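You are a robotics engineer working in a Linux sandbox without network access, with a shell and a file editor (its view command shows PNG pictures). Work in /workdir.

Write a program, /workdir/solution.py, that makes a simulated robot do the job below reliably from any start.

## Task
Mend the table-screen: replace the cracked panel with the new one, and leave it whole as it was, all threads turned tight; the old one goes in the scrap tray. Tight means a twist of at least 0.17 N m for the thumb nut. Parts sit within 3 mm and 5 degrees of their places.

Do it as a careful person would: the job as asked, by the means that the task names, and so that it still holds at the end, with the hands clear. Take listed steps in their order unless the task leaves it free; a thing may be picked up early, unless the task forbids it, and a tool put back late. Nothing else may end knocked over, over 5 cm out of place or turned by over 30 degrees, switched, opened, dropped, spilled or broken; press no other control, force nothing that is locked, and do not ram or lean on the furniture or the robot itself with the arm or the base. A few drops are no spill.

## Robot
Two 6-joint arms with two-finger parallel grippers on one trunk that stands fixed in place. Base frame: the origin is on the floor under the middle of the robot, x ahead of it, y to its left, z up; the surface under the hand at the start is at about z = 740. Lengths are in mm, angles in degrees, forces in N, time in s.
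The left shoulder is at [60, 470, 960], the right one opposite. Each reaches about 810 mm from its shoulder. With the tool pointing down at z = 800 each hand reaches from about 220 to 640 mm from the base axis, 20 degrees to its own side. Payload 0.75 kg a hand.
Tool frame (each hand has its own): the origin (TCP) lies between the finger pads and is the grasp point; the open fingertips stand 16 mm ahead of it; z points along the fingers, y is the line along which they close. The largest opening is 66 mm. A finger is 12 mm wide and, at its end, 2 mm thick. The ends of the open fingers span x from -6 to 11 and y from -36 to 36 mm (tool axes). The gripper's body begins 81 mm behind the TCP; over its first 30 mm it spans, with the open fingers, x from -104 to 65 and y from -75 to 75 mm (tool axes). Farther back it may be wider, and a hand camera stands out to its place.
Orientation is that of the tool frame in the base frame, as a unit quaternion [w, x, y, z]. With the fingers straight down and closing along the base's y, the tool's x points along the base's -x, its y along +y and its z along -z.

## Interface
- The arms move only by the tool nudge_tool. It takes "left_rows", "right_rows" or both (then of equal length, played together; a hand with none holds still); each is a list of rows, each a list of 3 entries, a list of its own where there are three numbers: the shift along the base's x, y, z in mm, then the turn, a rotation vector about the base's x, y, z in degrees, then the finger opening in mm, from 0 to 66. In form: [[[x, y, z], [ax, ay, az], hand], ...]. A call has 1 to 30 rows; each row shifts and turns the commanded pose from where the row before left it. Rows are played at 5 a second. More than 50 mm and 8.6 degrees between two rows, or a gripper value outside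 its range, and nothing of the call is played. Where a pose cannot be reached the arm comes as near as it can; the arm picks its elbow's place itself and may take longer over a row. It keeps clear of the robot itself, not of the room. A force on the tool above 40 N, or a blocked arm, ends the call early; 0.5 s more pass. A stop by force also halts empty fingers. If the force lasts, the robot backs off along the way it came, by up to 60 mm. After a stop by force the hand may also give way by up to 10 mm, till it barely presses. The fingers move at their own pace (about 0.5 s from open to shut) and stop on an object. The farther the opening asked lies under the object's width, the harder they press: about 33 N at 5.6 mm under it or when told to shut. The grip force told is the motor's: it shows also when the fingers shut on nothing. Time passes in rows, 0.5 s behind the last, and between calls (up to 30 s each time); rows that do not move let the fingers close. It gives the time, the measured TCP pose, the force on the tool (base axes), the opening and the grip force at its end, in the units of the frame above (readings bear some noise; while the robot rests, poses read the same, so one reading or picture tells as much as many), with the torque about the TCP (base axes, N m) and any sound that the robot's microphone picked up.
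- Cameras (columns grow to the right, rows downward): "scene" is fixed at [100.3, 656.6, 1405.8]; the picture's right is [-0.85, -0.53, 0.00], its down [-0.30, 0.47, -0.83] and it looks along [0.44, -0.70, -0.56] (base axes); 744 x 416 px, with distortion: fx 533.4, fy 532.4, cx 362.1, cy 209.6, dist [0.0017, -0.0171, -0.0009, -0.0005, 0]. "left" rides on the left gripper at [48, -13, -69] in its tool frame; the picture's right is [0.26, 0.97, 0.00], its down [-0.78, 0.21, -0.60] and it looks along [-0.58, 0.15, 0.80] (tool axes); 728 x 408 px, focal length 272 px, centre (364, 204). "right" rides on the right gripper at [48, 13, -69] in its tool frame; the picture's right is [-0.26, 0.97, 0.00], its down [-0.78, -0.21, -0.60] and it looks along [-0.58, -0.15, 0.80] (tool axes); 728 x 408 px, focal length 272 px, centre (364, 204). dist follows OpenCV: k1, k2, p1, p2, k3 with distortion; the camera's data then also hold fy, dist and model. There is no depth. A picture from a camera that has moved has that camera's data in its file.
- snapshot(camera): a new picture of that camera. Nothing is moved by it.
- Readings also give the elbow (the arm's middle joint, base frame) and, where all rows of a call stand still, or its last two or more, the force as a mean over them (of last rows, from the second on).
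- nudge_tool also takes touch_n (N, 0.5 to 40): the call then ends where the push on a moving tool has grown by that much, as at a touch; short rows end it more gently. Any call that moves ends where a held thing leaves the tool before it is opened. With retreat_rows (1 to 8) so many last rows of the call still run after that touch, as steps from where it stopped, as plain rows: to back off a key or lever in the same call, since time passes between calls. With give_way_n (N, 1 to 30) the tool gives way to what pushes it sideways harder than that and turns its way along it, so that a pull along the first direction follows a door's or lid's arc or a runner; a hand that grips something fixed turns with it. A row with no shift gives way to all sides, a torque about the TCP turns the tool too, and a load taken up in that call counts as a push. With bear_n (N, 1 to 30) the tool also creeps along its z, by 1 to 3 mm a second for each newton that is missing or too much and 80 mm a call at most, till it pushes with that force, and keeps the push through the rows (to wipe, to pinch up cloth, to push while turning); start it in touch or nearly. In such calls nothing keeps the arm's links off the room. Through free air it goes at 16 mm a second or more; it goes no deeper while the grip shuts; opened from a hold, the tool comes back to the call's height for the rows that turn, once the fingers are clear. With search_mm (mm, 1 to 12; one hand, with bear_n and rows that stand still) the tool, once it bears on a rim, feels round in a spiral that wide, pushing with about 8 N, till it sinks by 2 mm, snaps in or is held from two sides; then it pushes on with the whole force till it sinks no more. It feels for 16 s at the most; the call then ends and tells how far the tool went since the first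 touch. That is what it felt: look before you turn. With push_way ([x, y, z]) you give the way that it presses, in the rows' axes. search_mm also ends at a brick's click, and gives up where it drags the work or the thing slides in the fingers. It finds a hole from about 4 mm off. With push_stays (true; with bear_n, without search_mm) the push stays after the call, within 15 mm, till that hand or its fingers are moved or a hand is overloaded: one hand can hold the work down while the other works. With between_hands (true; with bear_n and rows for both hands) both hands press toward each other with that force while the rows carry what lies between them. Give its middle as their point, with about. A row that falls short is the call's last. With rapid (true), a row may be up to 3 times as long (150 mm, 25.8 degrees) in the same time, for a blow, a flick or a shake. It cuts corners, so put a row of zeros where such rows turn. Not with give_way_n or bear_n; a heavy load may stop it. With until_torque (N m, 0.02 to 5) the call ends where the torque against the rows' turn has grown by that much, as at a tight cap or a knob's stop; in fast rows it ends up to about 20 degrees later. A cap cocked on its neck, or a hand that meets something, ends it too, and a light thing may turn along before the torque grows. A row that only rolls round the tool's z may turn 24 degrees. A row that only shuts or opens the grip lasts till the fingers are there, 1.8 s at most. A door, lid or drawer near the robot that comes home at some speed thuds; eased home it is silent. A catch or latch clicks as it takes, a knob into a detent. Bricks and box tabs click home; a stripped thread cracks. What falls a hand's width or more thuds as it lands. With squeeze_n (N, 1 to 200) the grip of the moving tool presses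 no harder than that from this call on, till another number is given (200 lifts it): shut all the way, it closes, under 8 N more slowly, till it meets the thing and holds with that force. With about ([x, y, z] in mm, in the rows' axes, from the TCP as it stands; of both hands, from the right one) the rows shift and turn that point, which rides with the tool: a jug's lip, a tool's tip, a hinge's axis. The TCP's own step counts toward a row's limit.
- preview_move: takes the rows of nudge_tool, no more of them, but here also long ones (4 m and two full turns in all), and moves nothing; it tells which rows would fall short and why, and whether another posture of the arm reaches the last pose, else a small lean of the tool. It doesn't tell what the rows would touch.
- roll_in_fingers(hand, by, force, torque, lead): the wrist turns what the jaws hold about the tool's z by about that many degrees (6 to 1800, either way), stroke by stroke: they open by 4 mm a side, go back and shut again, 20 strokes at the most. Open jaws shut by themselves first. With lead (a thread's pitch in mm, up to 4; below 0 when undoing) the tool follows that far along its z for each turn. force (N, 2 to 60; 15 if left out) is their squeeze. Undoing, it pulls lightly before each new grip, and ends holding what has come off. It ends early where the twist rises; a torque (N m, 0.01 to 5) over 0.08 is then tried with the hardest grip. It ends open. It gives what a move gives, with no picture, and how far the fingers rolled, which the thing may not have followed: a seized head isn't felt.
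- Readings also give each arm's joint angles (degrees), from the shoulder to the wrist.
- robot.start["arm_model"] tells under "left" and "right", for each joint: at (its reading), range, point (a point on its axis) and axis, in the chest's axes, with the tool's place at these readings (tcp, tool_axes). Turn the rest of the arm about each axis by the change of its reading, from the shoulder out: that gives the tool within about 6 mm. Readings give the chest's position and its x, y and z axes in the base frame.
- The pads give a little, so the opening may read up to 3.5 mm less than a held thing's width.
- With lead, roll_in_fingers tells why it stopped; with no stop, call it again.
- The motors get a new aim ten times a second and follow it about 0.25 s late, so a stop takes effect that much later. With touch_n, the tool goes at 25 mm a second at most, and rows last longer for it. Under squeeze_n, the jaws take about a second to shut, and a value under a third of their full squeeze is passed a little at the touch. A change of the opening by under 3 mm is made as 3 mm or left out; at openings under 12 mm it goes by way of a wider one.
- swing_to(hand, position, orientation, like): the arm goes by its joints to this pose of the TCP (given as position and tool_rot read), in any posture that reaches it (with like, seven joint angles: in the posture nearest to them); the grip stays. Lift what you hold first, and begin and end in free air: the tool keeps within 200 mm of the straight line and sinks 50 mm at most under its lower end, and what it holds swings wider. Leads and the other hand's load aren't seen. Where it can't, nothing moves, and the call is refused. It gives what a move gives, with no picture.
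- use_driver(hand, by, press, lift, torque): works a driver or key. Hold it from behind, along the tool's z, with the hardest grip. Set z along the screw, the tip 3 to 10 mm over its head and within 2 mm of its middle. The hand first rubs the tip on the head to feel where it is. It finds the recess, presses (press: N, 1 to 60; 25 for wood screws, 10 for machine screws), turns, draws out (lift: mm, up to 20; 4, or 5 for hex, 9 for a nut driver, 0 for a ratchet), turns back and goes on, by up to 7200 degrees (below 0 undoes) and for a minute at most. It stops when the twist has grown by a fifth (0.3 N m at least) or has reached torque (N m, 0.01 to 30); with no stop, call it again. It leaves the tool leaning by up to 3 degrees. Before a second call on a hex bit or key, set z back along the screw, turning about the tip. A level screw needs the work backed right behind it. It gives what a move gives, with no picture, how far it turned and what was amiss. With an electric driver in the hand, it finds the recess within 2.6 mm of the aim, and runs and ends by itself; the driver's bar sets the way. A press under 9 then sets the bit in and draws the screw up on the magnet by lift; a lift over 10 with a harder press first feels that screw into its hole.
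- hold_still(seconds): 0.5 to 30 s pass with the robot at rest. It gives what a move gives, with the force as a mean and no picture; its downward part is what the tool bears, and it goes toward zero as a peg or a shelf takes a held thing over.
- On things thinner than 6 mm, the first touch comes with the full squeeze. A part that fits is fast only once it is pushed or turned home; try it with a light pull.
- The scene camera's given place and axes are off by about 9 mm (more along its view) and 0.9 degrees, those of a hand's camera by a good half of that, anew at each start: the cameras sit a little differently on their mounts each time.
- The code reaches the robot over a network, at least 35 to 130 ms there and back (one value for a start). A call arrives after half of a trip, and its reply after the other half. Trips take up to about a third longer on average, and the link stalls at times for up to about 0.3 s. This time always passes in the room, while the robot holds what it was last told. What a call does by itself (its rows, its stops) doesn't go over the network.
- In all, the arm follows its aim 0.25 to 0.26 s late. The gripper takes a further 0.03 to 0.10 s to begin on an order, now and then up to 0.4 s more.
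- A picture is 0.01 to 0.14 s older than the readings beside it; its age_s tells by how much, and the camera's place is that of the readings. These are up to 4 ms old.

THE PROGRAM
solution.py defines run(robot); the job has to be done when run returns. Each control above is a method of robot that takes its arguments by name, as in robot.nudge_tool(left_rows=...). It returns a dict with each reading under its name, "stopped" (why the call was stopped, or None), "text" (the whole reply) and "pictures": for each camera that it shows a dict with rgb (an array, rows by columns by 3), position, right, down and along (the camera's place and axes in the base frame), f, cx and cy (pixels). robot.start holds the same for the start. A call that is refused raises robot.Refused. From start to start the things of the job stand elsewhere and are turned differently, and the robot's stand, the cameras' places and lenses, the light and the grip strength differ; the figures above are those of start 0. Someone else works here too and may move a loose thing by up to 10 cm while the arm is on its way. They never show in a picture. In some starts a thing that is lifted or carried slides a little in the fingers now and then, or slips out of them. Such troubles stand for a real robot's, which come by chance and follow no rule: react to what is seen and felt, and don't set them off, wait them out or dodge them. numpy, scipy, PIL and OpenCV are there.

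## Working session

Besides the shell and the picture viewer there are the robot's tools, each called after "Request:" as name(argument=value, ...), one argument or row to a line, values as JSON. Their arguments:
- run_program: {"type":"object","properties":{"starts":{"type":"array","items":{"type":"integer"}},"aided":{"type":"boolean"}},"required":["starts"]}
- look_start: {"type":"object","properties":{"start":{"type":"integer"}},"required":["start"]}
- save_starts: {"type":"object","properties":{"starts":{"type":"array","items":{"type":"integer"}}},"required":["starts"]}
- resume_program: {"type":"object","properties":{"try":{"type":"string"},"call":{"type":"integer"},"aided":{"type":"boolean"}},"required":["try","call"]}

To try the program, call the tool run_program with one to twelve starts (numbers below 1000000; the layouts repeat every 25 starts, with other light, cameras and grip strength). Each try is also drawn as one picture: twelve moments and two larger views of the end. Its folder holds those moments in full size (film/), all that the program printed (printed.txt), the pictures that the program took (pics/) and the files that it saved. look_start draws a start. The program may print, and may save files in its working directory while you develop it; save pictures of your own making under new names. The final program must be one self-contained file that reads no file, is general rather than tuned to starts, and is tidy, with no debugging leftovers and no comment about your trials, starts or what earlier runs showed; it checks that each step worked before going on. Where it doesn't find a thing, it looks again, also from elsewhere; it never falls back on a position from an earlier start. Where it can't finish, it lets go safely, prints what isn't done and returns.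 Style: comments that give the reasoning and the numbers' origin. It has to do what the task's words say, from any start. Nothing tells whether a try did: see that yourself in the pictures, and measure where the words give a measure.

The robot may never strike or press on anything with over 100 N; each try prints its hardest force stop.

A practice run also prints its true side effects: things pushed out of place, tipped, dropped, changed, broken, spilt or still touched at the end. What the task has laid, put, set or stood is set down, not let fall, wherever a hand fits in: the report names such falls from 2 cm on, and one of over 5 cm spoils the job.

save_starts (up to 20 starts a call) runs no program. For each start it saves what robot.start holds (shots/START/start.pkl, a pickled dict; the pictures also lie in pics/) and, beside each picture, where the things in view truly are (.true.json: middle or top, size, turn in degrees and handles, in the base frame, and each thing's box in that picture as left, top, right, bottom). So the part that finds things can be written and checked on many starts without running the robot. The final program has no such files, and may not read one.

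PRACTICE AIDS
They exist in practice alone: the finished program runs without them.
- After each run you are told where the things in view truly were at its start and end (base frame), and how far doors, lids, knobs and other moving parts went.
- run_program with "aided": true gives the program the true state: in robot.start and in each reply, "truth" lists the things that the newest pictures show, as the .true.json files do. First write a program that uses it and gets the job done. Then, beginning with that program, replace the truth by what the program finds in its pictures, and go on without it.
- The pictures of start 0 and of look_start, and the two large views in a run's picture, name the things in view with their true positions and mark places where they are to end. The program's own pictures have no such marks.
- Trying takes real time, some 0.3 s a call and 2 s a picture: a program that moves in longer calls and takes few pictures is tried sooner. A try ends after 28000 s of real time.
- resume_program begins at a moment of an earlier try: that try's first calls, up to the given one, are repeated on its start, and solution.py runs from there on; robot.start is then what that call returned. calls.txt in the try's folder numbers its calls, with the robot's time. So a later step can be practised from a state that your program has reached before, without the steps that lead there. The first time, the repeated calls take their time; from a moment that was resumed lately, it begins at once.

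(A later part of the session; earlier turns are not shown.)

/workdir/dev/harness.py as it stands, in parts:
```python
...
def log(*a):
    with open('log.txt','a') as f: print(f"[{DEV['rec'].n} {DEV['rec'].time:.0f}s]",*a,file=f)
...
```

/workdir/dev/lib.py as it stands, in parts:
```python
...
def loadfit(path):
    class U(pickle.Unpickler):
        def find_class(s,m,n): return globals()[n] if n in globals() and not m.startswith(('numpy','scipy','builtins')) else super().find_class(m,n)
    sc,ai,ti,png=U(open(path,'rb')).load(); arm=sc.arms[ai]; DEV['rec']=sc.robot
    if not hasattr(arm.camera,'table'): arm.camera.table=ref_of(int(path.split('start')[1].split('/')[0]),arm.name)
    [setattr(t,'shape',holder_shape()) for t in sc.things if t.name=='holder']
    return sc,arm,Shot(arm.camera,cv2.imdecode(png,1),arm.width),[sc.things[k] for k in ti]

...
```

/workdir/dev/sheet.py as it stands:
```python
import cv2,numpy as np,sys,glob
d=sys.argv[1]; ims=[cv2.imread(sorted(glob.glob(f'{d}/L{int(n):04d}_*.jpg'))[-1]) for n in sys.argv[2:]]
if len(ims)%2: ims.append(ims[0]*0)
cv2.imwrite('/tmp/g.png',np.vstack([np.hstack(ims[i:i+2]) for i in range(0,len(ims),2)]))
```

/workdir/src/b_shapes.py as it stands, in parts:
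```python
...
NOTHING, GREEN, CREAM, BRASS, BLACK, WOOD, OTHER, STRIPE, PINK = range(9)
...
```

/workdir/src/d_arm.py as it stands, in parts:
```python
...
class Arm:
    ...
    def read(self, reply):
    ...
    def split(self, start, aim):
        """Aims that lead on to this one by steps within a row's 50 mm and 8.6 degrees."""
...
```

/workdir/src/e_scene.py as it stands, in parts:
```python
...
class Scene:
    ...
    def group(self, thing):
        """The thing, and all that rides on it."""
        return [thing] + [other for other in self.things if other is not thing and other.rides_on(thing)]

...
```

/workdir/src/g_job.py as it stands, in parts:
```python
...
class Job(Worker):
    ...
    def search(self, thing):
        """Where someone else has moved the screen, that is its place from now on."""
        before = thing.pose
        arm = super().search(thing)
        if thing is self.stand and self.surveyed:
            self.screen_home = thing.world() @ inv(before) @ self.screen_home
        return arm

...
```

View /tmp/g.png

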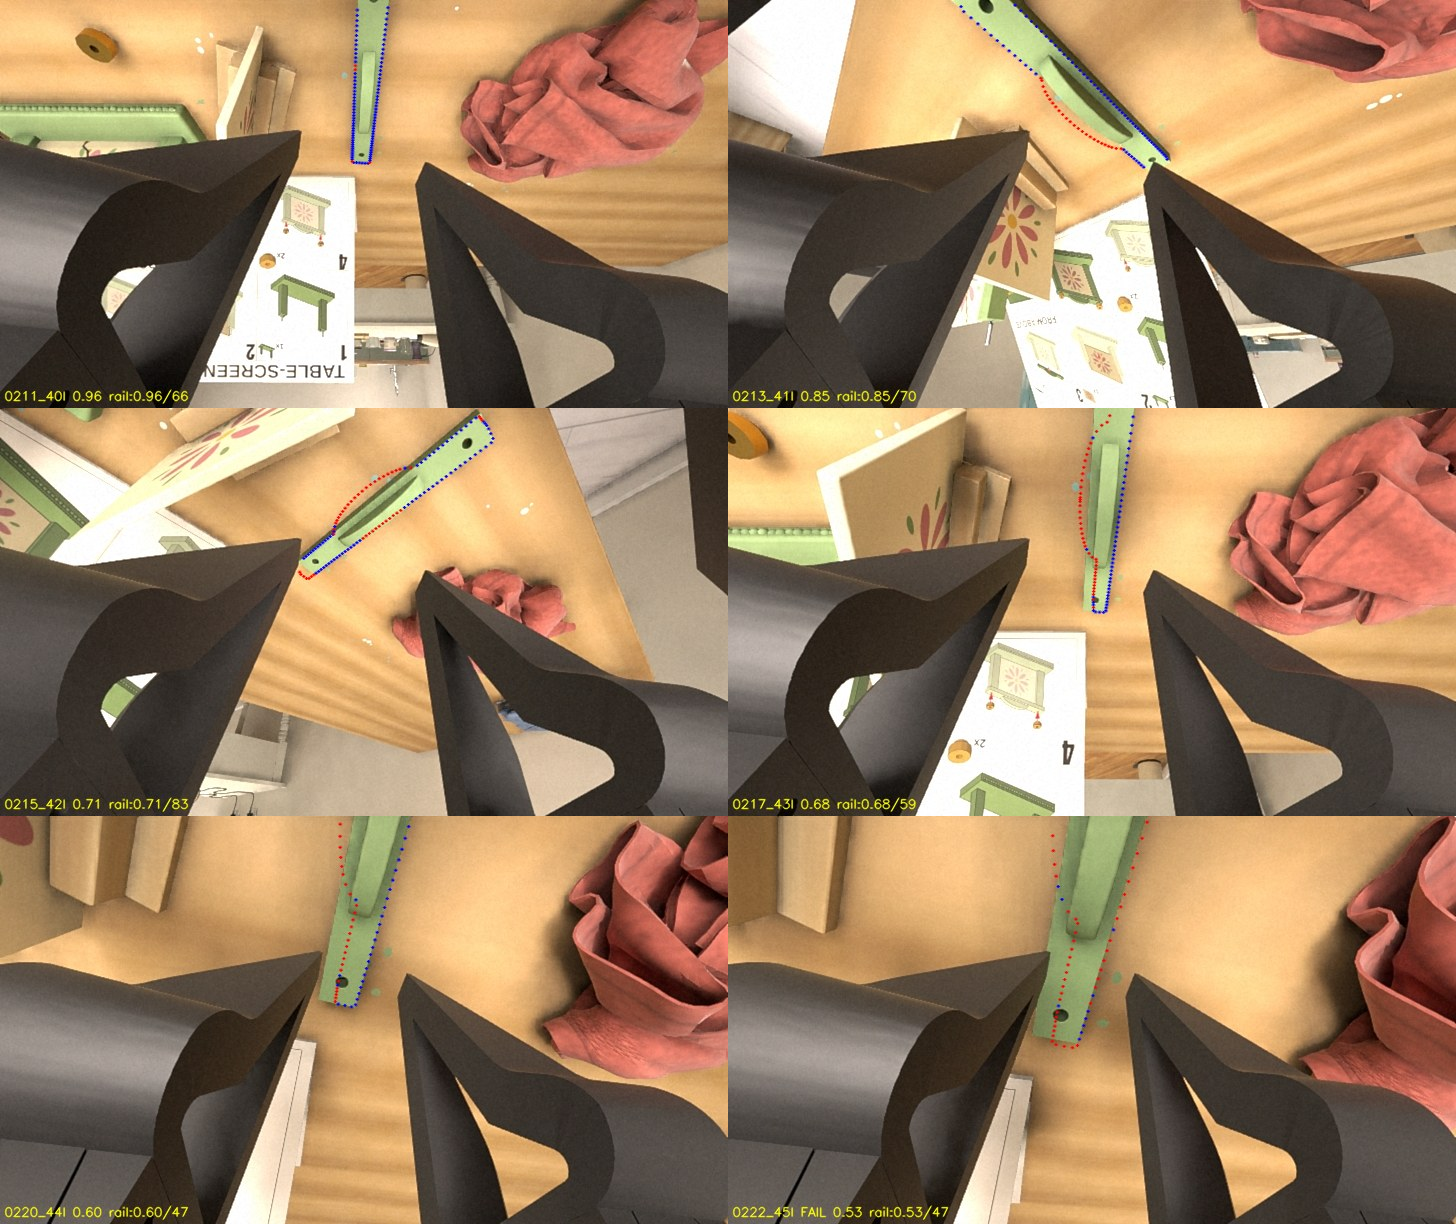

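```bash
cd /workdir; cat src/c_camera.py
```

```text
# ---------------------------------------------------------------------------------------------
# Pictures
# ---------------------------------------------------------------------------------------------
# The three straight edges that a finger shows to its own hand's camera (outer, inner and tip),
# in tool axes for the finger on the +y side of a shut gripper. They were triangulated from
# pictures at several openings. Behind them: which side of each edge is the finger.
FINGER_EDGES = np.array([[[8.56, 2.21, 15], [16.71, 19.36, -25]],
                         [[-1.15, -0.14, 15], [-23.32, 6.07, -45]],
                         [[7.5, -0.04, 15.34], [-1.0, -0.21, 14.96]]])
FINGER_SIDES = np.array([1, -1, -1])
FINGER_HULLS = [np.array([[8.6, 2.2, 15.3], [8.6, 0, 15.3], [-1.2, -0.2, 15.3], [-1.2, 2.2, 15.3],
                          [-27, 7, -55], [17.5, 21, -29], [17.5, 4.5, -29], [-27, 33, -55]]),
                np.array([[17.5, 21, -29], [17.5, 4.5, -29], [-27, 7, -55], [24, 6, -42],
                          [24, 27, -42], [24, 6, -58], [24, 45, -52], [-27, 45, -62],
                          [-27, 7, -75], [10, 7, -70]])]
TIP = 15.5  # the fingertips' way ahead of the TCP


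def finger(points, side, opening):
    return (points + [0, opening / 2, 0]) * [1, side, 1]


def sample(image, pixels):
    return map_coordinates(image, [pixels[..., 1], pixels[..., 0]], order=1, mode="nearest")


def ramp(value, zero, one):
    return np.clip((value - zero) / (one - zero), 0, 1)


class Camera:
    """A hand's camera: its lens, and its mount (its pose in the tool frame)."""

    def __init__(self, picture, tool):
        axes = Rotation.from_matrix(np.c_[picture["right"], picture["down"], picture["along"]])
        self.told = inv(tool) @ pose(picture["position"], axes.as_matrix())
        self.mount = self.told
        self.f = picture["f"]
        self.centre = np.array([picture["cx"], picture["cy"]]) - 0.5
        self.size = np.array(picture["rgb"].shape[1::-1])
        self.table = None  # the colour in which it shows the table

    def learn_table(self, shots):
        """Take the wooden table's colour from pictures (rgb, the tool's pose) of its middle."""
        x, y = np.mgrid[290:430:5.0, -150:300:5.0].reshape(2, -1)
        colours = []
        for rgb, tool in shots:
            pixels = self.pixel(apply(inv(tool @ self.mount), np.c_[x, y, np.full_like(x, TABLE)]))
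            column, row = np.int32(pixels[((pixels > 0) & (pixels < self.size - 1)).all(1)]).T
            colours.append((cv2.GaussianBlur(rgb.astype(np.float32), (0, 0), 2) + 6)[row, column])
        # Wood is 1.1 to 1.3 times as red as green, and 1.6 to 2.1 times as red as blue.
        colours = np.concatenate(colours)
        wood = colours[(colours[:, :1] > colours[:, 1:] * [1.03, 1.4]).all(1)]
        if len(wood) < 100:
            raise Trouble("the table isn't seen")
        # Its red is the first to be overexposed, so the hue is taken from where that isn't.
        true = wood[wood[:, 0] <= max(240, np.percentile(wood[:, 0], 10))]
        self.table = np.median(true / true[:, 2:], 0) * np.median(wood[:, 2])

    def pixel(self, points):
        return points[..., :2] / np.maximum(points[..., 2:], 1.0) * self.f + self.centre

    def ray(self, pixels):
        return np.c_[(pixels - self.centre) / self.f, np.ones(len(pixels))]

    def slope(self, points, normals):
        """How far a point's image moves along the normal for a twist in the camera's frame."""
        depth = points[:, 2:]
        pull = self.f / depth * np.c_[normals, -(normals * points[:, :2]).sum(1) / depth[:, 0]]
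        return np.c_[np.cross(points, pull) * RAD, pull]

    def finger_mask(self, opening):
        mask = np.zeros(self.size[::-1], np.uint8)
        for side in (1, -1):
            for hull in FINGER_HULLS:
                points = apply(inv(self.mount), finger(hull, side, opening))
                points[:, 2] = np.maximum(points[:, 2], 6)
                cv2.fillConvexPoly(mask, cv2.convexHull(np.int32(self.pixel(points))), 1)
        return cv2.dilate(mask, cv2.getStructuringElement(cv2.MORPH_ELLIPSE, (9, 9)))

    def _finger_points(self, mount, opening):
        """Points on the fingers' edges (camera frame), with the image normals that point out."""
        points, normals = [], []
        for side in (1, -1):
            for edge, inside, count in zip(FINGER_EDGES, FINGER_SIDES, (30, 30, 8)):
                a, b = apply(inv(mount), finger(edge, side, opening))
                along = self.pixel(b) - self.pixel(a)
                points.append(a + (b - a) * np.linspace(0.06, 0.9, count)[:, None])
                normals.append(np.tile(along[::-1] * [1, -1] * inside * side / norm(along), (count, 1)))
        return np.concatenate(points), np.concatenate(normals)

    def calibrate(self, shots):
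        """Find the true mount from pictures (rgb, opening) of the hand's own open fingers."""
        greys = [(cv2.GaussianBlur(rgb.astype(np.float32).mean(2), (0, 0), 0.6), opening)
                 for rgb, opening in shots]
        # The mount is off by some 5 mm, most along the view: first try all shifts to 3 times that.
        across = np.arange(-11, 11.1, 1.0)
        shifts = np.stack(np.meshgrid(across, across, np.arange(-18, 18.1, 2)), -1).reshape(-1, 3)
        score = 0
        for grey, opening in greys:
            points, normals = (part[::3] for part in self._finger_points(self.told, opening))
            dark = np.minimum(cv2.GaussianBlur(grey, (0, 0), 1), 110)
            at = self.pixel(points - shifts[:, None])
            score = score + (sample(dark, at + 3 * normals) - sample(dark, at - 3 * normals)).sum(1)
        off = np.r_[0, 0, 0, shifts[score.argmax()]]
        prior = np.diag(1 / np.array([0.35, 0.35, 0.35, 4, 4, 6]) ** 2)
        for reach in (6, 4, 3, 2, 2, 2):
            hessian, gradient, misses = prior.copy(), prior @ off, []
            for grey, opening in greys:
                points, normals = self._finger_points(twisted(self.told, off), opening)
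                steps = np.arange(-reach - 2, reach + 2.1, 0.25)
                profile = sample(grey, self.pixel(points)[:, None] + steps[:, None] * normals[:, None])
                rise = np.gradient(profile, axis=1) * 4
                peak = rise[:, 8:-8].argmax(1) + 8
                rows, window = np.arange(len(points))[:, None], peak[:, None] + np.arange(-5, 6)
                top = rise[rows, window]
                weight = np.maximum(top - 0.4 * top[:, 5:6], 0) + 1e-9
                miss = (weight * steps[window]).sum(1) / weight.sum(1)
                good = (top[:, 5] > 8) & (profile[rows[:, 0], peak - 8] < 95)
                slope = self.slope(points, normals)
                trust = good / (0.4 ** 2 + (2 * miss / reach) ** 2 * 0.64)
                hessian += slope.T @ (slope * trust[:, None])
                gradient += slope.T @ (trust * miss)
                misses.append(np.where(good, np.abs(miss), 9))
            off = off - np.linalg.solve(hessian, gradient)
        self.mount = twisted(self.told, off)
        return np.mean(np.concatenate(misses) < 0.6)


class Shot:
    """One picture, with how much each pixel looks like each paint (0 to 1)."""

    def __init__(self, camera, rgb, opening):
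        self.camera = camera
        self.rgb = rgb.astype(np.float32)
        self.mask = camera.finger_mask(opening)
        soft = cv2.GaussianBlur(self.rgb, (0, 0), 0.8) + 6
        # Colours are taken against the table's, as a = log green/red and b = log green/blue. So
        # measured, (a, b) is (0.34, 0) for the green paint, (-0.04, 0.35) for brass, (0.17, -0.35)
        # for paper and the black tray, (0.1, -0.08) for a panel in the shade, (0.15, -0.22) for
        # one in the light, and (-0.25, -0.3) for its petals.
        red, light, blue = np.moveaxis(np.log(soft / camera.table), 2, 0)
        a, b = light - red, light - blue
        # Overexposed red would make the table look pale. For wood and panels alike, a is -b / 2.
        a -= ramp(soft[..., 0], 245, 255) * np.maximum(a + b / 2, 0) * ramp(soft[..., 1], 250, 240)
        plain = ramp(a - 0.1 * np.maximum(light, 0), 0.025, 0.06) * ramp(b, 0.13, 0.05)
        petal = ramp(a + b, -0.14, -0.2) * ramp(a, -0.38, -0.32)
        cream = (np.maximum(plain, petal) * ramp(a, 0.28, 0.21) * ramp(b - a / 3, -0.35, -0.31)
                 * ramp(light, -1.3, -1.0))
        # The panel's top edge is often overexposed to white. So is paper, but that is wide.
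        white = np.float32(ramp(soft.min(2), 185, 215))
        white -= 0.45 * cv2.morphologyEx(white, cv2.MORPH_OPEN, np.ones((21, 21), np.uint8))
        # Where the lamp is mirrored in a nut, its top is bright yellow or white: a bright patch
        # that borders on brass is brass too.
        brass = np.float32(ramp(a + b, 0.09, 0.19) * ramp(a, 0.24, 0.17))
        bright = np.float32(ramp((soft / soft.max((0, 1)))[..., :2].min(2), 0.8, 0.88))
        glare = cv2.dilate(cv2.erode(brass, np.ones((3, 3), np.uint8)), np.ones((9, 9), np.uint8))
        for _ in range(45):
            glare = np.minimum(cv2.dilate(glare, np.ones((3, 3), np.uint8)), bright)
        # A panel's top, up to 30 px wide, has 1.5 times the blue of the table or the holder beside it.
        stripe = cv2.morphologyEx(np.float32(blue), cv2.MORPH_TOPHAT, np.ones((35, 35), np.uint8))
        self.paint = {
            STRIPE: ramp(stripe, 0.15, 0.4) * ramp(blue, -0.05, 0.2),
            PINK: ramp(a, 0.02, -0.08) * ramp(b, -0.06, -0.14),
            GREEN: ramp(a, 0.21, 0.29) * ramp(b, -0.24, -0.15),
            CREAM: np.maximum(cream, white),
            BRASS: np.maximum(brass, glare),
            BLACK: (ramp(np.hypot(a - 0.16, b + 0.33) - 0.15 * ramp(light, -0.75, -1.15), 0.22, 0.12)
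                    * ramp(light, -0.1, -0.35)),
            WOOD: ramp(np.abs(a + 0.02), 0.14, 0.09) * ramp(np.abs(b), 0.24, 0.18)}

    def free(self, pixels, border=4):
        """Which pixels lie in the picture and aren't behind the hand's own fingers."""
        inside = ((pixels > border) & (pixels < self.camera.size - 1 - border)).all(-1)
        at = np.int32(np.where(inside[..., None], pixels + 0.5, 0))
        return inside & (self.mask[at[..., 1], at[..., 0]] == 0)

    def petals(self, points):
        """The share of these points (camera frame) that show petals: 0.12 to 0.46 on a panel's flower."""
        pixels = self.camera.pixel(points)
        return (sample(self.paint[PINK], pixels) * sample(self.paint[CREAM], pixels) * self.free(pixels)).mean(-1)

    def find_edges(self, outline, reach):
        """For each outline point, the way (pixels, outward) to its paint's edge, and if found."""
        steps = np.arange(-reach - 2.5, reach + 2.6, 0.5)
        line = outline.pixels[:, None] + steps[:, None] * outline.normals[:, None]
        along = outline.normals[:, None, ::-1] * [-1, 1]
        colour = sum(np.stack([sample(self.rgb[..., c], line + k * along) for c in range(3)], -1)
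                     for k in (-1, 0, 1)) / 3
        like = np.zeros(line.shape[:2])
        for paint in np.unique(outline.paint):
            these = outline.paint == paint
            like[these] = sample(self.paint[paint], line[these])
        # The paint says which edge is meant; the colour's half-way point says where it lies.
        drop = (like[:, :-10] + like[:, 2:-8] - like[:, 8:-2] - like[:, 10:]) / 2 * outline.sign[:, None]
        # The leaflet and its drawings, or a nut's shadow, may have the same paint: there any edge may do.
        mimicked = np.isin(outline.paint, (CREAM, GREEN, BRASS))[:, None]
        drop = np.maximum(drop, 0.4 * mimicked * (np.minimum(like[:, :-10], like[:, 2:-8]) > 0.3))
        change = norm(colour[:, 2:] - colour[:, :-2], axis=2)[:, 4:-4]
        steps = steps[5:-5]
        best = (np.clip(drop, 0, 1) ** 2 * np.sqrt(change) * np.exp(-(steps / reach) ** 2 / 4)).argmax(1)
        rows = np.arange(len(best))
        window = colour[rows[:, None], best[:, None] + np.arange(11)]
        contrast = window[:, -2:].mean(1) - window[:, :2].mean(1)
        rise = np.diff((window * contrast[:, None]).sum(2), axis=1)
        weight = np.maximum(rise - 0.35 * rise.max(1, keepdims=True), 0) + 1e-9
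        way = steps[best] + (weight * (np.arange(10) - 4.5) / 2).sum(1) / weight.sum(1)
        return way, (drop[rows, best] > 0.35) & (norm(contrast, axis=1) > 12)


def first_hit(solids, rays):
    """Depth and index of the first solid (prism, pose in the camera's frame) on each ray."""
    depth, index = np.full(len(rays), np.inf), np.full(len(rays), -1)
    for k, (prism, frame) in enumerate(solids):
        normals = prism.normals @ frame[:3, :3].T
        facing = rays @ normals.T
        facing[np.abs(facing) < 1e-9] = 1e-9
        cut = (prism.levels + normals @ frame[:3, 3]) / facing
        enter = np.where(facing < 0, cut, 0).max(1)
        hit = (enter > 0) & (enter < np.where(facing > 0, cut, np.inf).min(1)) & (enter < depth)
        depth[hit], index[hit] = enter[hit], k
    return depth, index


class Outline:
    """The points of some solids' outlines at which a change of paint ought to be seen."""

    def __init__(self, shot, solids, wanted):
        camera, rows = shot.camera, [np.zeros((0, 7))]
        for k in wanted:
            prism, frame = solids[k]
            front = prism.levels + prism.normals @ frame[:3, :3].T @ frame[:3, 3] < 0
            rim = front[prism.faces[:, 0]] != front[prism.faces[:, 1]]
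            points, steps = apply(frame, prism.points[rim]), prism.steps[rim] @ frame[:3, :3].T
            plane = np.cross(points, steps)
            plane *= -np.sign(plane @ apply(frame, prism.middle))[:, None]
            length = norm(camera.pixel(points + steps) - camera.pixel(points), axis=1)
            rows.append(np.c_[points, plane[:, :2] / (norm(plane[:, :2], axis=1)[:, None] + 1e-9),
                              prism.trust * np.minimum(1, length / 5), np.full(len(points), k)])
        rows = np.concatenate(rows)
        rows = rows[(rows[:, 2] > 20) & (rows[:, 5] > 0.03) & shot.free(camera.pixel(rows[:, :3]))]
        pixels, normals, solid = camera.pixel(rows[:, :3]), rows[:, 3:5], rows[:, 6].astype(int)
        paints = np.array([prism.paint for prism, _ in solids] + [NOTHING])
        (_, inner), (_, edge), (beyond, outer), (_, farther) = (
            first_hit(solids, camera.ray(pixels + way * normals)) for way in (-3, -0.3, 0.5, 3))
        own, other = paints[solid], paints[outer]
        keep = ((edge == solid) & (paints[inner] == own) & (other != own) & (other != OTHER)
                & (paints[farther] == other) & (beyond > rows[:, 2] - 2.5))
        self.points, self.pixels, self.normals = rows[keep, :3], pixels[keep], normals[keep]
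        self.weight, self.solid = rows[keep, 5], solid[keep]
        # Green is the surest paint, so an edge against green is sought as the start of green.
        self.paint = np.where(other == GREEN, GREEN, own)[keep]
        self.sign = np.where(other == GREEN, -1, 1)[keep]
```

```bash
cd /workdir; cat > /tmp/v.py <<'E'
exec(open('/workdir/dev/lib.py').read())
out=[]
for f in ('L0213_41l','L0215_42l'):
    sc,arm,shot,things=loadfit(f'runs/054_start150/{f}.pkl')
    rgb=np.uint8(shot.rgb)[...,::-1]
    g=cv2.cvtColor(np.uint8(255*shot.paint[GREEN]),cv2.COLOR_GRAY2BGR)
    x0=200 if '213' in f else 280
    out.append(np.hstack([cv2.resize(im[0:180,x0:x0+260],None,fx=3,fy=3,interpolation=cv2.INTER_NEAREST) for im in (rgb,g)]))
    print(arm.camera.table)
    if '213' in f:
        for r in range(36,62): 
            c=shot.rgb[r,332]; s=np.log((cv2.GaussianBlur(shot.rgb,(0,0),0.8)[r,332]+6)/arm.camera.table); print(r,c,round(s[1]-s[0],2),round(s[1]-s[2],2),round(s[1],2),round(shot.paint[GREEN][r,332],2))
cv2.imwrite('/tmp/g.png',np.vstack(out))
E
OMP_NUM_THREADS=1 python3 /tmp/v.py
```

```text
[259.   209.67 143.98]
36 [154. 119.  82.] -0.03 -0.02 -0.51 0.0
37 [151. 116.  80.] -0.03 -0.03 -0.54 0.0
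38 [149. 117.  82.] -0.02 -0.02 -0.59 0.0
39 [122.  96.  63.] -0.02 0.02 -0.74 0.0
40 [94. 73. 42.] -0.01 0.09 -0.93 0.0
41 [69. 53. 23.] -0.0 0.19 -1.11 0.0
42 [65. 53. 24.] 0.04 0.27 -1.2 0.0
43 [67. 61. 30.] 0.09 0.3 -1.19 0.0
44 [65. 60. 27.] 0.12 0.32 -1.17 0.0
45 [65. 59. 24.] 0.13 0.33 -1.14 0.0
46 [70. 65. 30.] 0.14 0.32 -1.11 0.0
47 [70. 66. 31.] 0.15 0.32 -1.08 0.0
48 [72. 67. 30.] 0.17 0.33 -1.04 0.0
49 [69. 66. 26.] 0.2 0.27 -0.9 0.0
50 [94. 99. 54.] 0.26 0.12 -0.6 0.62
51 [153. 166. 114.] 0.29 0.02 -0.31 1.0
52 [171. 190. 133.] 0.31 -0.01 -0.15 1.0
53 [171. 192. 133.] 0.32 -0.01 -0.09 1.0
54 [161. 182. 121.] 0.32 -0.0 -0.1 1.0
55 [165. 183. 123.] 0.32 0.01 -0.12 1.0
56 [154. 173. 113.] 0.33 0.02 -0.15 1.0
57 [149. 170. 113.] 0.34 0.02 -0.18 1.0
58 [145. 167. 113.] 0.34 0.01 -0.2 1.0
59 [142. 160. 109.] 0.33 0.0 -0.23 1.0
60 [136. 154. 103.] 0.33 0.01 -0.26 1.0
61 [134. 152. 102.] 0.33 0.0 -0.28 1.0
[259.   209.67 143.98]
```

View /tmp/g.png

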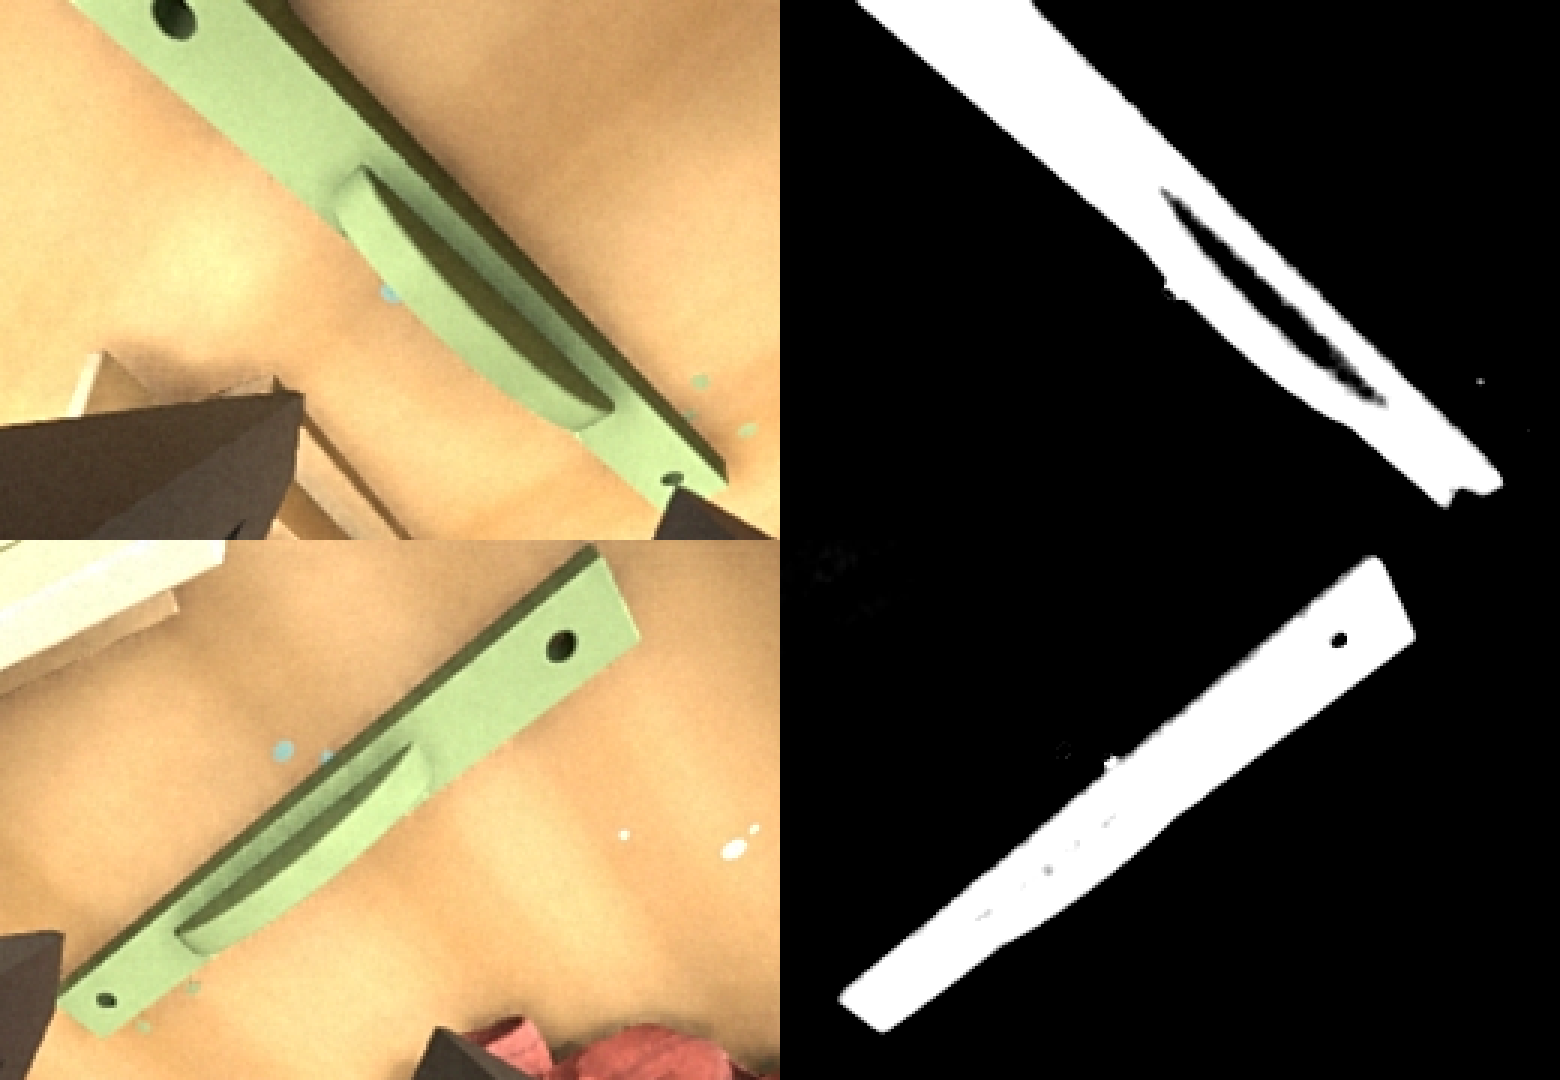

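```bash
cd /workdir; cat > /tmp/s.py <<'E'
import re,glob,numpy as np
rows=[]
for f in sorted(glob.glob('/workdir/runs/05[1-4]_start*/log.txt')):
    cur=[]
    for l in open(f):
        m=re.search(r'  lies \[(.*)\]',l)
        if m:
            v=np.array(m.group(1).replace('-inf','0').split(),float)
            if len(v)==6: cur.append(np.maximum(v,0))
            continue
        if '] lie ' in l: tr=l.strip().split(') [(')[-1]; est=l.split('] (')[-1].split(')')[0]; continue
        if '  fit' in l: continue
        if cur:
            M=np.array(cur); print(f.split('/')[3][4:],tr[:44],'| sum',M.sum(0).argmax(),np.round(np.sort(M.sum(0))[-2:],2),'p4',(M**4).sum(0).argmax(),np.round(np.sort((M**4).sum(0))[-2:],2),'max',np.round(M.max(0),2)); cur=[]
E
python3 /tmp/s.py
```

```text
start130 [242 588s] lie 0 [1.56 1.59 2.13 2.4 ] [2 5  | sum 0 [2.14 2.4 ] p4 0 [0.83 1.48] max [0.95 0.56 0.6  0.77 0.54 0.64]
start134 [283 709s] lie 0 [1.47 1.54 1.67 2.06] [4 5  | sum 0 [1.67 2.06] p4 0 [0.31 0.77] max [0.82 0.56 0.63 0.56 0.51 0.54]
start150 [373.0, 341.0, 754.0], 177.0, 0)] | sum 2 [2.1  2.13] p4 0 [0.83 1.15] max [0.99 0.81 0.82 0.56 0.59 0.56]
start150 [373.0, 341.0, 754.0], 177.0, 0)] | sum 2 [2.09 2.12] p4 0 [0.82 1.09] max [0.98 0.83 0.82 0.56 0.6  0.59]
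start150 [373.0, 341.0, 754.0], 177.0, 0)] | sum 2 [2.06 2.2 ] p4 0 [0.91 1.09] max [0.98 0.83 0.82 0.55 0.58 0.55]
start151 [416.0, 394.0, 754.0], -134.0, 0)] | sum 0 [2.05 2.94] p4 0 [0.8  2.78] max [1.   0.6  0.86 0.61 0.88 0.72]
start151 [448.0, 413.0, 754.0], -152.0, 0)] | sum 0 [1.91 2.77] p4 0 [0.6  2.33] max [1.   0.67 0.63 0.63 0.8  0.72]
start153 [302.0, 3.0, 752.0], -84.0, 90)] | sum 1 [2.5  2.99] p4 1 [1.46 2.96] max [0.58 1.   0.87 0.66 0.55 0.49]
start153 [260.0, -88.0, 752.0], -87.0, 90)] | sum 1 [1.88 2.71] p4 1 [0.9  2.21] max [0.55 1.   0.88 0.61 0.77 0.55]
start153 [300.0, 265.0, 754.0], -134.0, 0)] | sum 0 [2.08 2.87] p4 0 [0.81 2.52] max [0.99 0.84 0.58 0.81 0.59 0.81]
start153 [405.0, 319.0, 754.0], -1.0, 0)] | sum 0 [1.76 2.56] p4 0 [0.59 2.1 ] max [1.   0.65 0.65 0.82 0.56 0.73]
start153 [298.0, 1.0, 754.0], -78.0, 0)] | sum 0 [2.26 2.86] p4 0 [1.  2.5] max [0.98 0.56 0.62 0.8  0.6  0.56]
start155 [414.0, 400.0, 754.0], 19.0, 0)] | sum 0 [1.61 2.53] p4 0 [0.41 1.92] max [0.98 0.6  0.57 0.73 0.61 0.51]
start155 [434.0, 401.0, 754.0], -141.0, 0)] | sum 0 [2.03 2.8 ] p4 0 [0.76 2.37] max [1.   0.59 0.65 0.62 0.85 0.56]
start155 [264.0, -32.0, 754.0], -90.0, 0)] | sum 0 [2.39 2.63] p4 0 [1.21 1.82] max [0.95 0.57 0.57 0.81 0.59 0.56]
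start156 [304.0, -55.0, 752.0], -85.0, 90)] | sum 1 [1.94 2.96] p4 1 [1.1  2.84] max [0.72 0.99 0.87 0.69 0.61 0.54]
start156 [323.0, 206.0, 754.0], -133.0, 0)] | sum 0 [2.13 2.93] p4 0 [0.89 2.75] max [1.   0.86 0.58 0.85 0.59 0.74]
start156 [403.0, 293.0, 754.0], -169.0, 0)] | sum 0 [1.9  2.57] p4 0 [0.72 2.01] max [1.   0.84 0.67 0.86 0.53 0.73]
start159 [433.0, 426.0, 754.0], -177.0, 0)] | sum 0 [1.44 2.04] p4 0 [0.3  1.05] max [0.97 0.62 0.62 0.58 0.55 0.71]
start159 [433.0, 426.0, 754.0], -177.0, 0)] | sum 0 [1.46 1.75] p4 0 [0.31 0.93] max [0.96 0.58 0.59 0.53 0.54 0.71]
start159 [433.0, 426.0, 754.0], -177.0, 0)] | sum 0 [1.44 1.86] p4 0 [0.3  1.05] max [0.99 0.61 0.6  0.58 0.56 0.71]
start160 [265.0, -17.0, 754.0], 89.0, 0)] | sum 0 [2.18 2.97] p4 0 [0.88 2.88] max [1.   0.65 0.65 0.78 0.61 0.58]
start160 [297.0, 22.0, 754.0], 89.0, 0)] | sum 0 [2.47 2.88] p4 0 [1.38 2.55] max [0.98 0.62 0.59 0.53 0.85 0.66]
start165 [255.0, 30.0, 754.0], -89.0, 0)] | sum 0 [2.13 2.34] p4 0 [0.9  1.59] max [0.97 0.66 0.64 0.81 0.58 0.57]
start167 [376.0, 333.0, 754.0], 41.0, 0)] | sum 0 [2.03 2.86] p4 0 [0.77 2.51] max [0.99 0.56 0.85 0.59 0.83 0.58]
start170 [302.0, -40.0, 757.0], -91.0, 67)] | sum 4 [1.67 2.08] p4 4 [0.29 0.86] max [0.56 0.54 0.39 0.57 0.88 0.52]
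start170 [293.0, 209.0, 750.0], -94.0, 109)] | sum 3 [2.44 2.97] p4 3 [1.37 2.88] max [0.9  0.72 0.65 0.99 0.61 0.54]
start170 [315.0, 226.0, 754.0], -136.0, 0)] | sum 0 [2.19 2.97] p4 0 [0.98 2.89] max [1.   0.8  0.58 0.86 0.64 0.66]
start170 [362.0, 356.0, 754.0], 178.0, 0)] | sum 0 [1.81 2.52] p4 0 [0.66 1.98] max [1.   0.66 0.67 0.85 0.59 0.87]
start170 [245.0, 120.0, 754.0], -99.0, 0)] | sum 0 [2.09 2.4 ] p4 0 [0.76 1.36] max [0.92 0.69 0.51 0.54 0.77 0.64]
start172 [449.0, 432.0, 754.0], 3.0, 0)] | sum 0 [1.63 2.08] p4 0 [0.31 1.17] max [1.   0.57 0.59 0.6  0.57 0.72]
start172 [365.0, 372.0, 754.0], 153.0, 0)] | sum 0 [2.21 2.35] p4 0 [0.98 1.35] max [0.97 0.57 0.59 0.84 0.76 0.69]
start172 [365.0, 372.0, 754.0], 153.0, 0)] | sum 0 [2.21 2.46] p4 0 [0.99 1.48] max [0.96 0.59 0.66 0.85 0.67 0.6 ]
start172 [303.0, 60.0, 754.0], 112.0, 0)] | sum 0 [2.17 2.63] p4 0 [0.89 2.07] max [0.99 0.68 0.45 0.81 0.55 0.65]
```

```bash
cd /workdir; cat dev/ed.py; cat > /tmp/s2.py <<'E'
import re,glob,numpy as np
n=0;d=0
for f in sorted(glob.glob('/workdir/runs/0[345]*_start*/log.txt')):
    cur=[]; txt=open(f).read().replace('\n ',' ')
    for l in txt.split('\n'):
        m=re.search(r'  lies \[(.*)\]',l)
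        if m:
            v=np.array(m.group(1).replace('-inf','0').split(),float)
            if len(v)==38: cur.append(np.maximum(v,0))
            continue
        if '] lie ' in l or '  fit' in l: continue
        if cur:
            M=np.array(cur); n+=1; a,b=M.sum(0).argmax(),(M**4).sum(0).argmax()
            if a!=b: d+=1; print(f,a,b,M[:,a],M[:,b])
            cur=[]
print(n,d)
E
python3 /tmp/s2.py
```

```text
def sub(p,old,new,cnt=1):
    s=open(p).read(); assert s.count(old)>=1,(p,old[:60]); assert cnt==0 or s.count(old)==cnt,(p,old[:60],s.count(old)); open(p,'w').write(s.replace(old,new))
def span(p,a,b,new):
    s=open(p).read(); i=s.index(a); j=s.index(b,i) if b else len(s); open(p,'w').write(s[:i]+new+s[j:])
B,C,A,S,W,J=['/workdir/src/%s.py'%n for n in('b_shapes','c_camera','d_arm','e_scene','f_work','g_job')]Traceback (most recent call last):
  File "/tmp/s2.py", line 8, in <module>
    v=np.array(m.group(1).replace('-inf','0').split(),float)
ValueError: could not convert string to float: '0.58]'
```

```bash
cd /workdir; sed -i 's/  lies \\\[(\.\*)\\\]/  lies \\[([^\\]]*)\\]/' /tmp/s2.py; python3 /tmp/s2.py
```

```text
/workdir/runs/054_start170/log.txt 0 32 [0.58 0.41 0.51] [0.23 0.67 0.58]
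36 1
```

```bash
cd /workdir; grep -n "STEP\|TROUBLE\|] lie " runs/054_start170/log.txt | cut -c1-220 | head -50
```

```text
2:[0 0s] STEP calibrate
4:[12 12s] STEP survey
13:[29 91s] STEP unscrew left thumb nut
34:[83 206s] STEP park left
39:[93 237s] STEP unscrew right thumb nut
60:[155 367s] STEP park right
62:[157 374s] TROUBLE the right arm was stopped in row 8 (right hand): the held thing left the tool; the commanded pose is now the measured one
65:[157 374s] STEP recover
68:[163 386s] STEP fetch_nut right thumb nut
72:[167 396s] lie 0 [0.55 0.55 0.56 0.58] [27 24 36  0] (409.0,-87.6,740.0|0.0 -0.0 172.7) [([332.0, 47.0, 747.0], 151.0, 0), ([324.0, -72.0, 747.0], 56.0, 0)]
76:[169 410s] lie 24 [0.98 0.99 1.03 1.1 ] [27  0 33 24] (409.3,-78.7,745.7|42.8 31.5 -100.8) [([332.0, 47.0, 747.0], 151.0, 0), ([324.0, -72.0, 747.0], 56.0, 0)]
79:[171 425s] lie 0 [1.4  1.43 1.47 1.5 ] [24 36 32  0] (409.1,-80.1,740.0|0.0 0.0 172.7) [([332.0, 47.0, 747.0], 151.0, 0), ([324.0, -72.0, 747.0], 56.0, 0)]
81:[171 425s] STEP lift_rail
87:[181 462s] STEP test_drop right
92:[191 503s] STEP fetch rail
96:[195 513s] lie 4 [0.54 0.55 0.57 0.6 ] [1 0 3 4] (297.4,-39.5,755.5|-0.6 -112.1 -0.4) [([302.0, -40.0, 757.0], -91.0, 67)]
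99:[197 525s] lie 4 [1.06 1.09 1.11 1.48] [1 3 0 4] (297.5,-38.4,755.4|-0.4 -112.1 -0.3) [([302.0, -40.0, 757.0], -91.0, 67)]
102:[199 535s] lie 4 [1.55 1.61 1.68 2.08] [1 3 0 4] (296.3,-38.5,755.5|-0.6 -112.1 -0.4) [([302.0, -40.0, 757.0], -91.0, 67)]
107:[208 568s] STEP park left
111:[219 593s] STEP fetch rail
115:[223 608s] lie 3 [0.54 0.72 0.9  0.99] [5 1 0 3] (276.0,211.8,755.8|2.8 111.9 -1.9) [([293.0, 209.0, 750.0], -94.0, 109)]
118:[225 620s] lie 3 [1.02 1.39 1.64 1.97] [5 1 0 3] (272.9,212.4,755.6|3.2 111.9 -2.1) [([293.0, 209.0, 750.0], -94.0, 109)]
121:[227 630s] lie 3 [1.51 2.02 2.43 2.97] [2 1 0 3] (273.6,212.2,755.7|3.1 111.9 -2.0) [([293.0, 209.0, 750.0], -94.0, 109)]
126:[235 655s] STEP park left
130:[245 678s] STEP fetch rail
134:[249 692s] lie 0 [0.59 0.75 0.8  1.  ] [4 3 1 0] (310.7,228.9,740.1|0.0 0.0 -44.6) [([315.0, 226.0, 754.0], -136.0, 0)]
137:[251 704s] lie 0 [1.13 1.33 1.38 2.  ] [4 3 1 0] (307.8,227.5,740.1|0.0 0.0 -44.7) [([315.0, 226.0, 754.0], -136.0, 0)]
140:[253 713s] lie 0 [1.76 2.02 2.19 2.97] [4 1 3 0] (310.3,228.8,740.0|-0.0 0.0 -44.7) [([315.0, 226.0, 754.0], -136.0, 0)]
144:[262 737s] STEP test_drop left
149:[269 757s] STEP fetch rail
153:[273 769s] lie 2 [0.49 0.51 0.55 0.67] [1 4 0 2] (356.7,364.1,751.5|68.3 -69.8 68.4) [([362.0, 356.0, 754.0], 178.0, 0)]
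156:[275 781s] lie 0 [1.01 1.11 1.22 1.51] [2 1 3 0] (353.9,358.9,739.6|0.0 0.0 88.7) [([362.0, 356.0, 754.0], 178.0, 0)]
159:[277 791s] lie 0 [1.71 1.77 1.81 2.51] [5 1 3 0] (354.9,358.6,739.9|-0.0 -0.0 88.8) [([362.0, 356.0, 754.0], 178.0, 0)]
163:[285 816s] STEP test_drop left
168:[293 843s] STEP fetch rail
173:[307 873s] TROUBLE the left arm was stopped in row 9 (left hand): the held thing left the tool; the commanded pose is now the measured one
176:[307 873s] STEP recover
180:[317 897s] STEP fetch rail
184:[321 908s] lie 4 [0.51 0.53 0.66 0.73] [2 5 0 4] (237.6,133.0,755.5|144.7 -11.4 97.6) [([245.0, 120.0, 754.0], -99.0, 0)]
187:[323 919s] lie 0 [1.15 1.17 1.5  1.58] [1 5 4 0] (241.1,124.6,739.6|-0.0 0.0 171.2) [([245.0, 120.0, 754.0], -99.0, 0)]
190:[325 931s] lie 0 [1.6  1.6  2.09 2.4 ] [5 1 4 0] (241.9,121.3,739.6|-0.0 -0.0 171.5) [([245.0, 120.0, 754.0], -99.0, 0)]
195:[333 954s] STEP park left
200:[345 986s] STEP fetch rail
205:[354 1014s] STEP test_drop right
207:[394 1146s] TROUBLE the rail is nowhere to be seen
```

```bash
cd /workdir; sed -n 58,84p runs/054_start170/log.txt | cut -c1-250; ls runs/054_start170 | grep "L01[67].*jpg"; OMP_NUM_THREADS=1 python3 dev/sheet.py runs/054_start170 163 165 167 169 171 
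```

```text
[155 367s]   fit r 0.97 nutR:1.00/19 screen:0.94/36 rail:0.98/58 old:0.97/37 s2.9 nutR(-1.3,-0.3,18.0|-0.0 -179.4 -0.1) screen(440.3,-1.4,739.7|0.2 0.2 1.5)
[155 367s] CHECKPOINT 155
[155 367s] STEP park right
[155 367s] park at (330.0,-90.0,740.0|0.0 0.0 90.0)
[157 374s] TROUBLE the right arm was stopped in row 8 (right hand): the held thing left the tool; the commanded pose is now the measured one
[157 374s] CHECKPOINT 157t
[157 374s] CHECKPOINT 157
[157 374s] STEP recover
[163 386s]   fit r 0.99 screen:0.99/64 rail:0.99/63 old:0.97/25 s1.5 screen(439.3,-2.0,740.3|0.1 0.3 1.4)
[163 386s] CHECKPOINT 163
[163 386s] STEP fetch_nut right thumb nut
[165 392s]   fit r 0.64 nutR:0.64/5 s0.1 nutR(409.0,-86.7,740.0|0.0 0.0 172.7)
[167 396s]   lies [0.58 0.39 0.24 0.15 0.23 0.32 0.24 0.29 0.25 0.2  0.33 0.44 0.12 0.2  0.32 0.31 0.29 0.26 0.13 0.12 0.23 0.39 0.29 0.44 0.55 0.13 0.3  0.55 0.39 0.19 0.21 0.24 0.23 0.39 0.32 0.35 0.56 0.39]
[167 396s]   fit r FAIL 0.39 nutR:0.39/3 s0.3 nutR(409.0,-87.6,740.0|0.0 -0.0 172.7)
[167 396s] lie 0 [0.55 0.55 0.56 0.58] [27 24 36  0] (409.0,-87.6,740.0|0.0 -0.0 172.7) [([332.0, 47.0, 747.0], 151.0, 0), ([324.0, -72.0, 747.0], 56.0, 0)]
[169 410s]   lies [ 0.41  -inf -0.    0.24  0.11  0.15  0.17  0.3   0.33  0.31 -0.    0.21  0.11  0.38  0.31  0.24  0.28  0.46  0.29  0.16  0.27  0.35  0.27  0.36  0.55  0.28  0.33  0.43  0.28  0.27  0.27  0.6   0.67  0.63  0.35  0.33
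  0.37  0.4 ]
[169 410s]   fit r FAIL 0.37 nutR:0.37/7 s0.2 nutR(409.3,-78.7,745.7|42.8 31.5 -100.8)
[169 410s] lie 24 [0.98 0.99 1.03 1.1 ] [27  0 33 24] (409.3,-78.7,745.7|42.8 31.5 -100.8) [([332.0, 47.0, 747.0], 151.0, 0), ([324.0, -72.0, 747.0], 56.0, 0)]
[171 425s]   lies [0.51 0.55 0.32 0.22 0.13 0.2  0.25 0.12 0.14 0.23 0.17 0.21 0.2  0.31 0.29 0.12 0.18 0.12 0.3  0.38 0.41 0.41 0.33 0.42 0.3  0.23 0.35 0.34 0.37 0.37 0.28 0.39 0.58 0.34 0.3  0.48 0.5  0.3 ]
[171 425s]   fit r 0.51 nutR:0.51/6 s0.1 nutR(409.1,-80.1,740.0|0.0 0.0 172.7)
[171 425s] lie 0 [1.4  1.43 1.47 1.5 ] [24 36 32  0] (409.1,-80.1,740.0|0.0 0.0 172.7) [([332.0, 47.0, 747.0], 151.0, 0), ([324.0, -72.0, 747.0], 56.0, 0)]
[171 425s] CHECKPOINT 171
[171 425s] STEP lift_rail
[173 443s]   fit r 0.99 screen:1.00/63 rail:0.99/63 old:0.97/25 s0.9 screen(438.9,-2.1,740.5|0.1 0.3 1.4)
[176 451s]   fit r 0.97 screen:0.84/8 rail:1.00/29 s1.2 screen(440.1,-1.4,740.8|0.1 0.3 1.5)
[181 462s]   fit r 0.98 rail:0.98/45 screen:0.63/3 s0.4 rail(2.1,0.0,18.2|110.4 110.5 29.3) screen(440.1,-1.4,740.8|0.1 0.3 1.5)
L0163_31r.jpg
L0165_32r.jpg
L0167_33r.jpg
L0169_34r.jpg
L0171_35r.jpg
L0173_36r.jpg
L0176_37r.jpg
```

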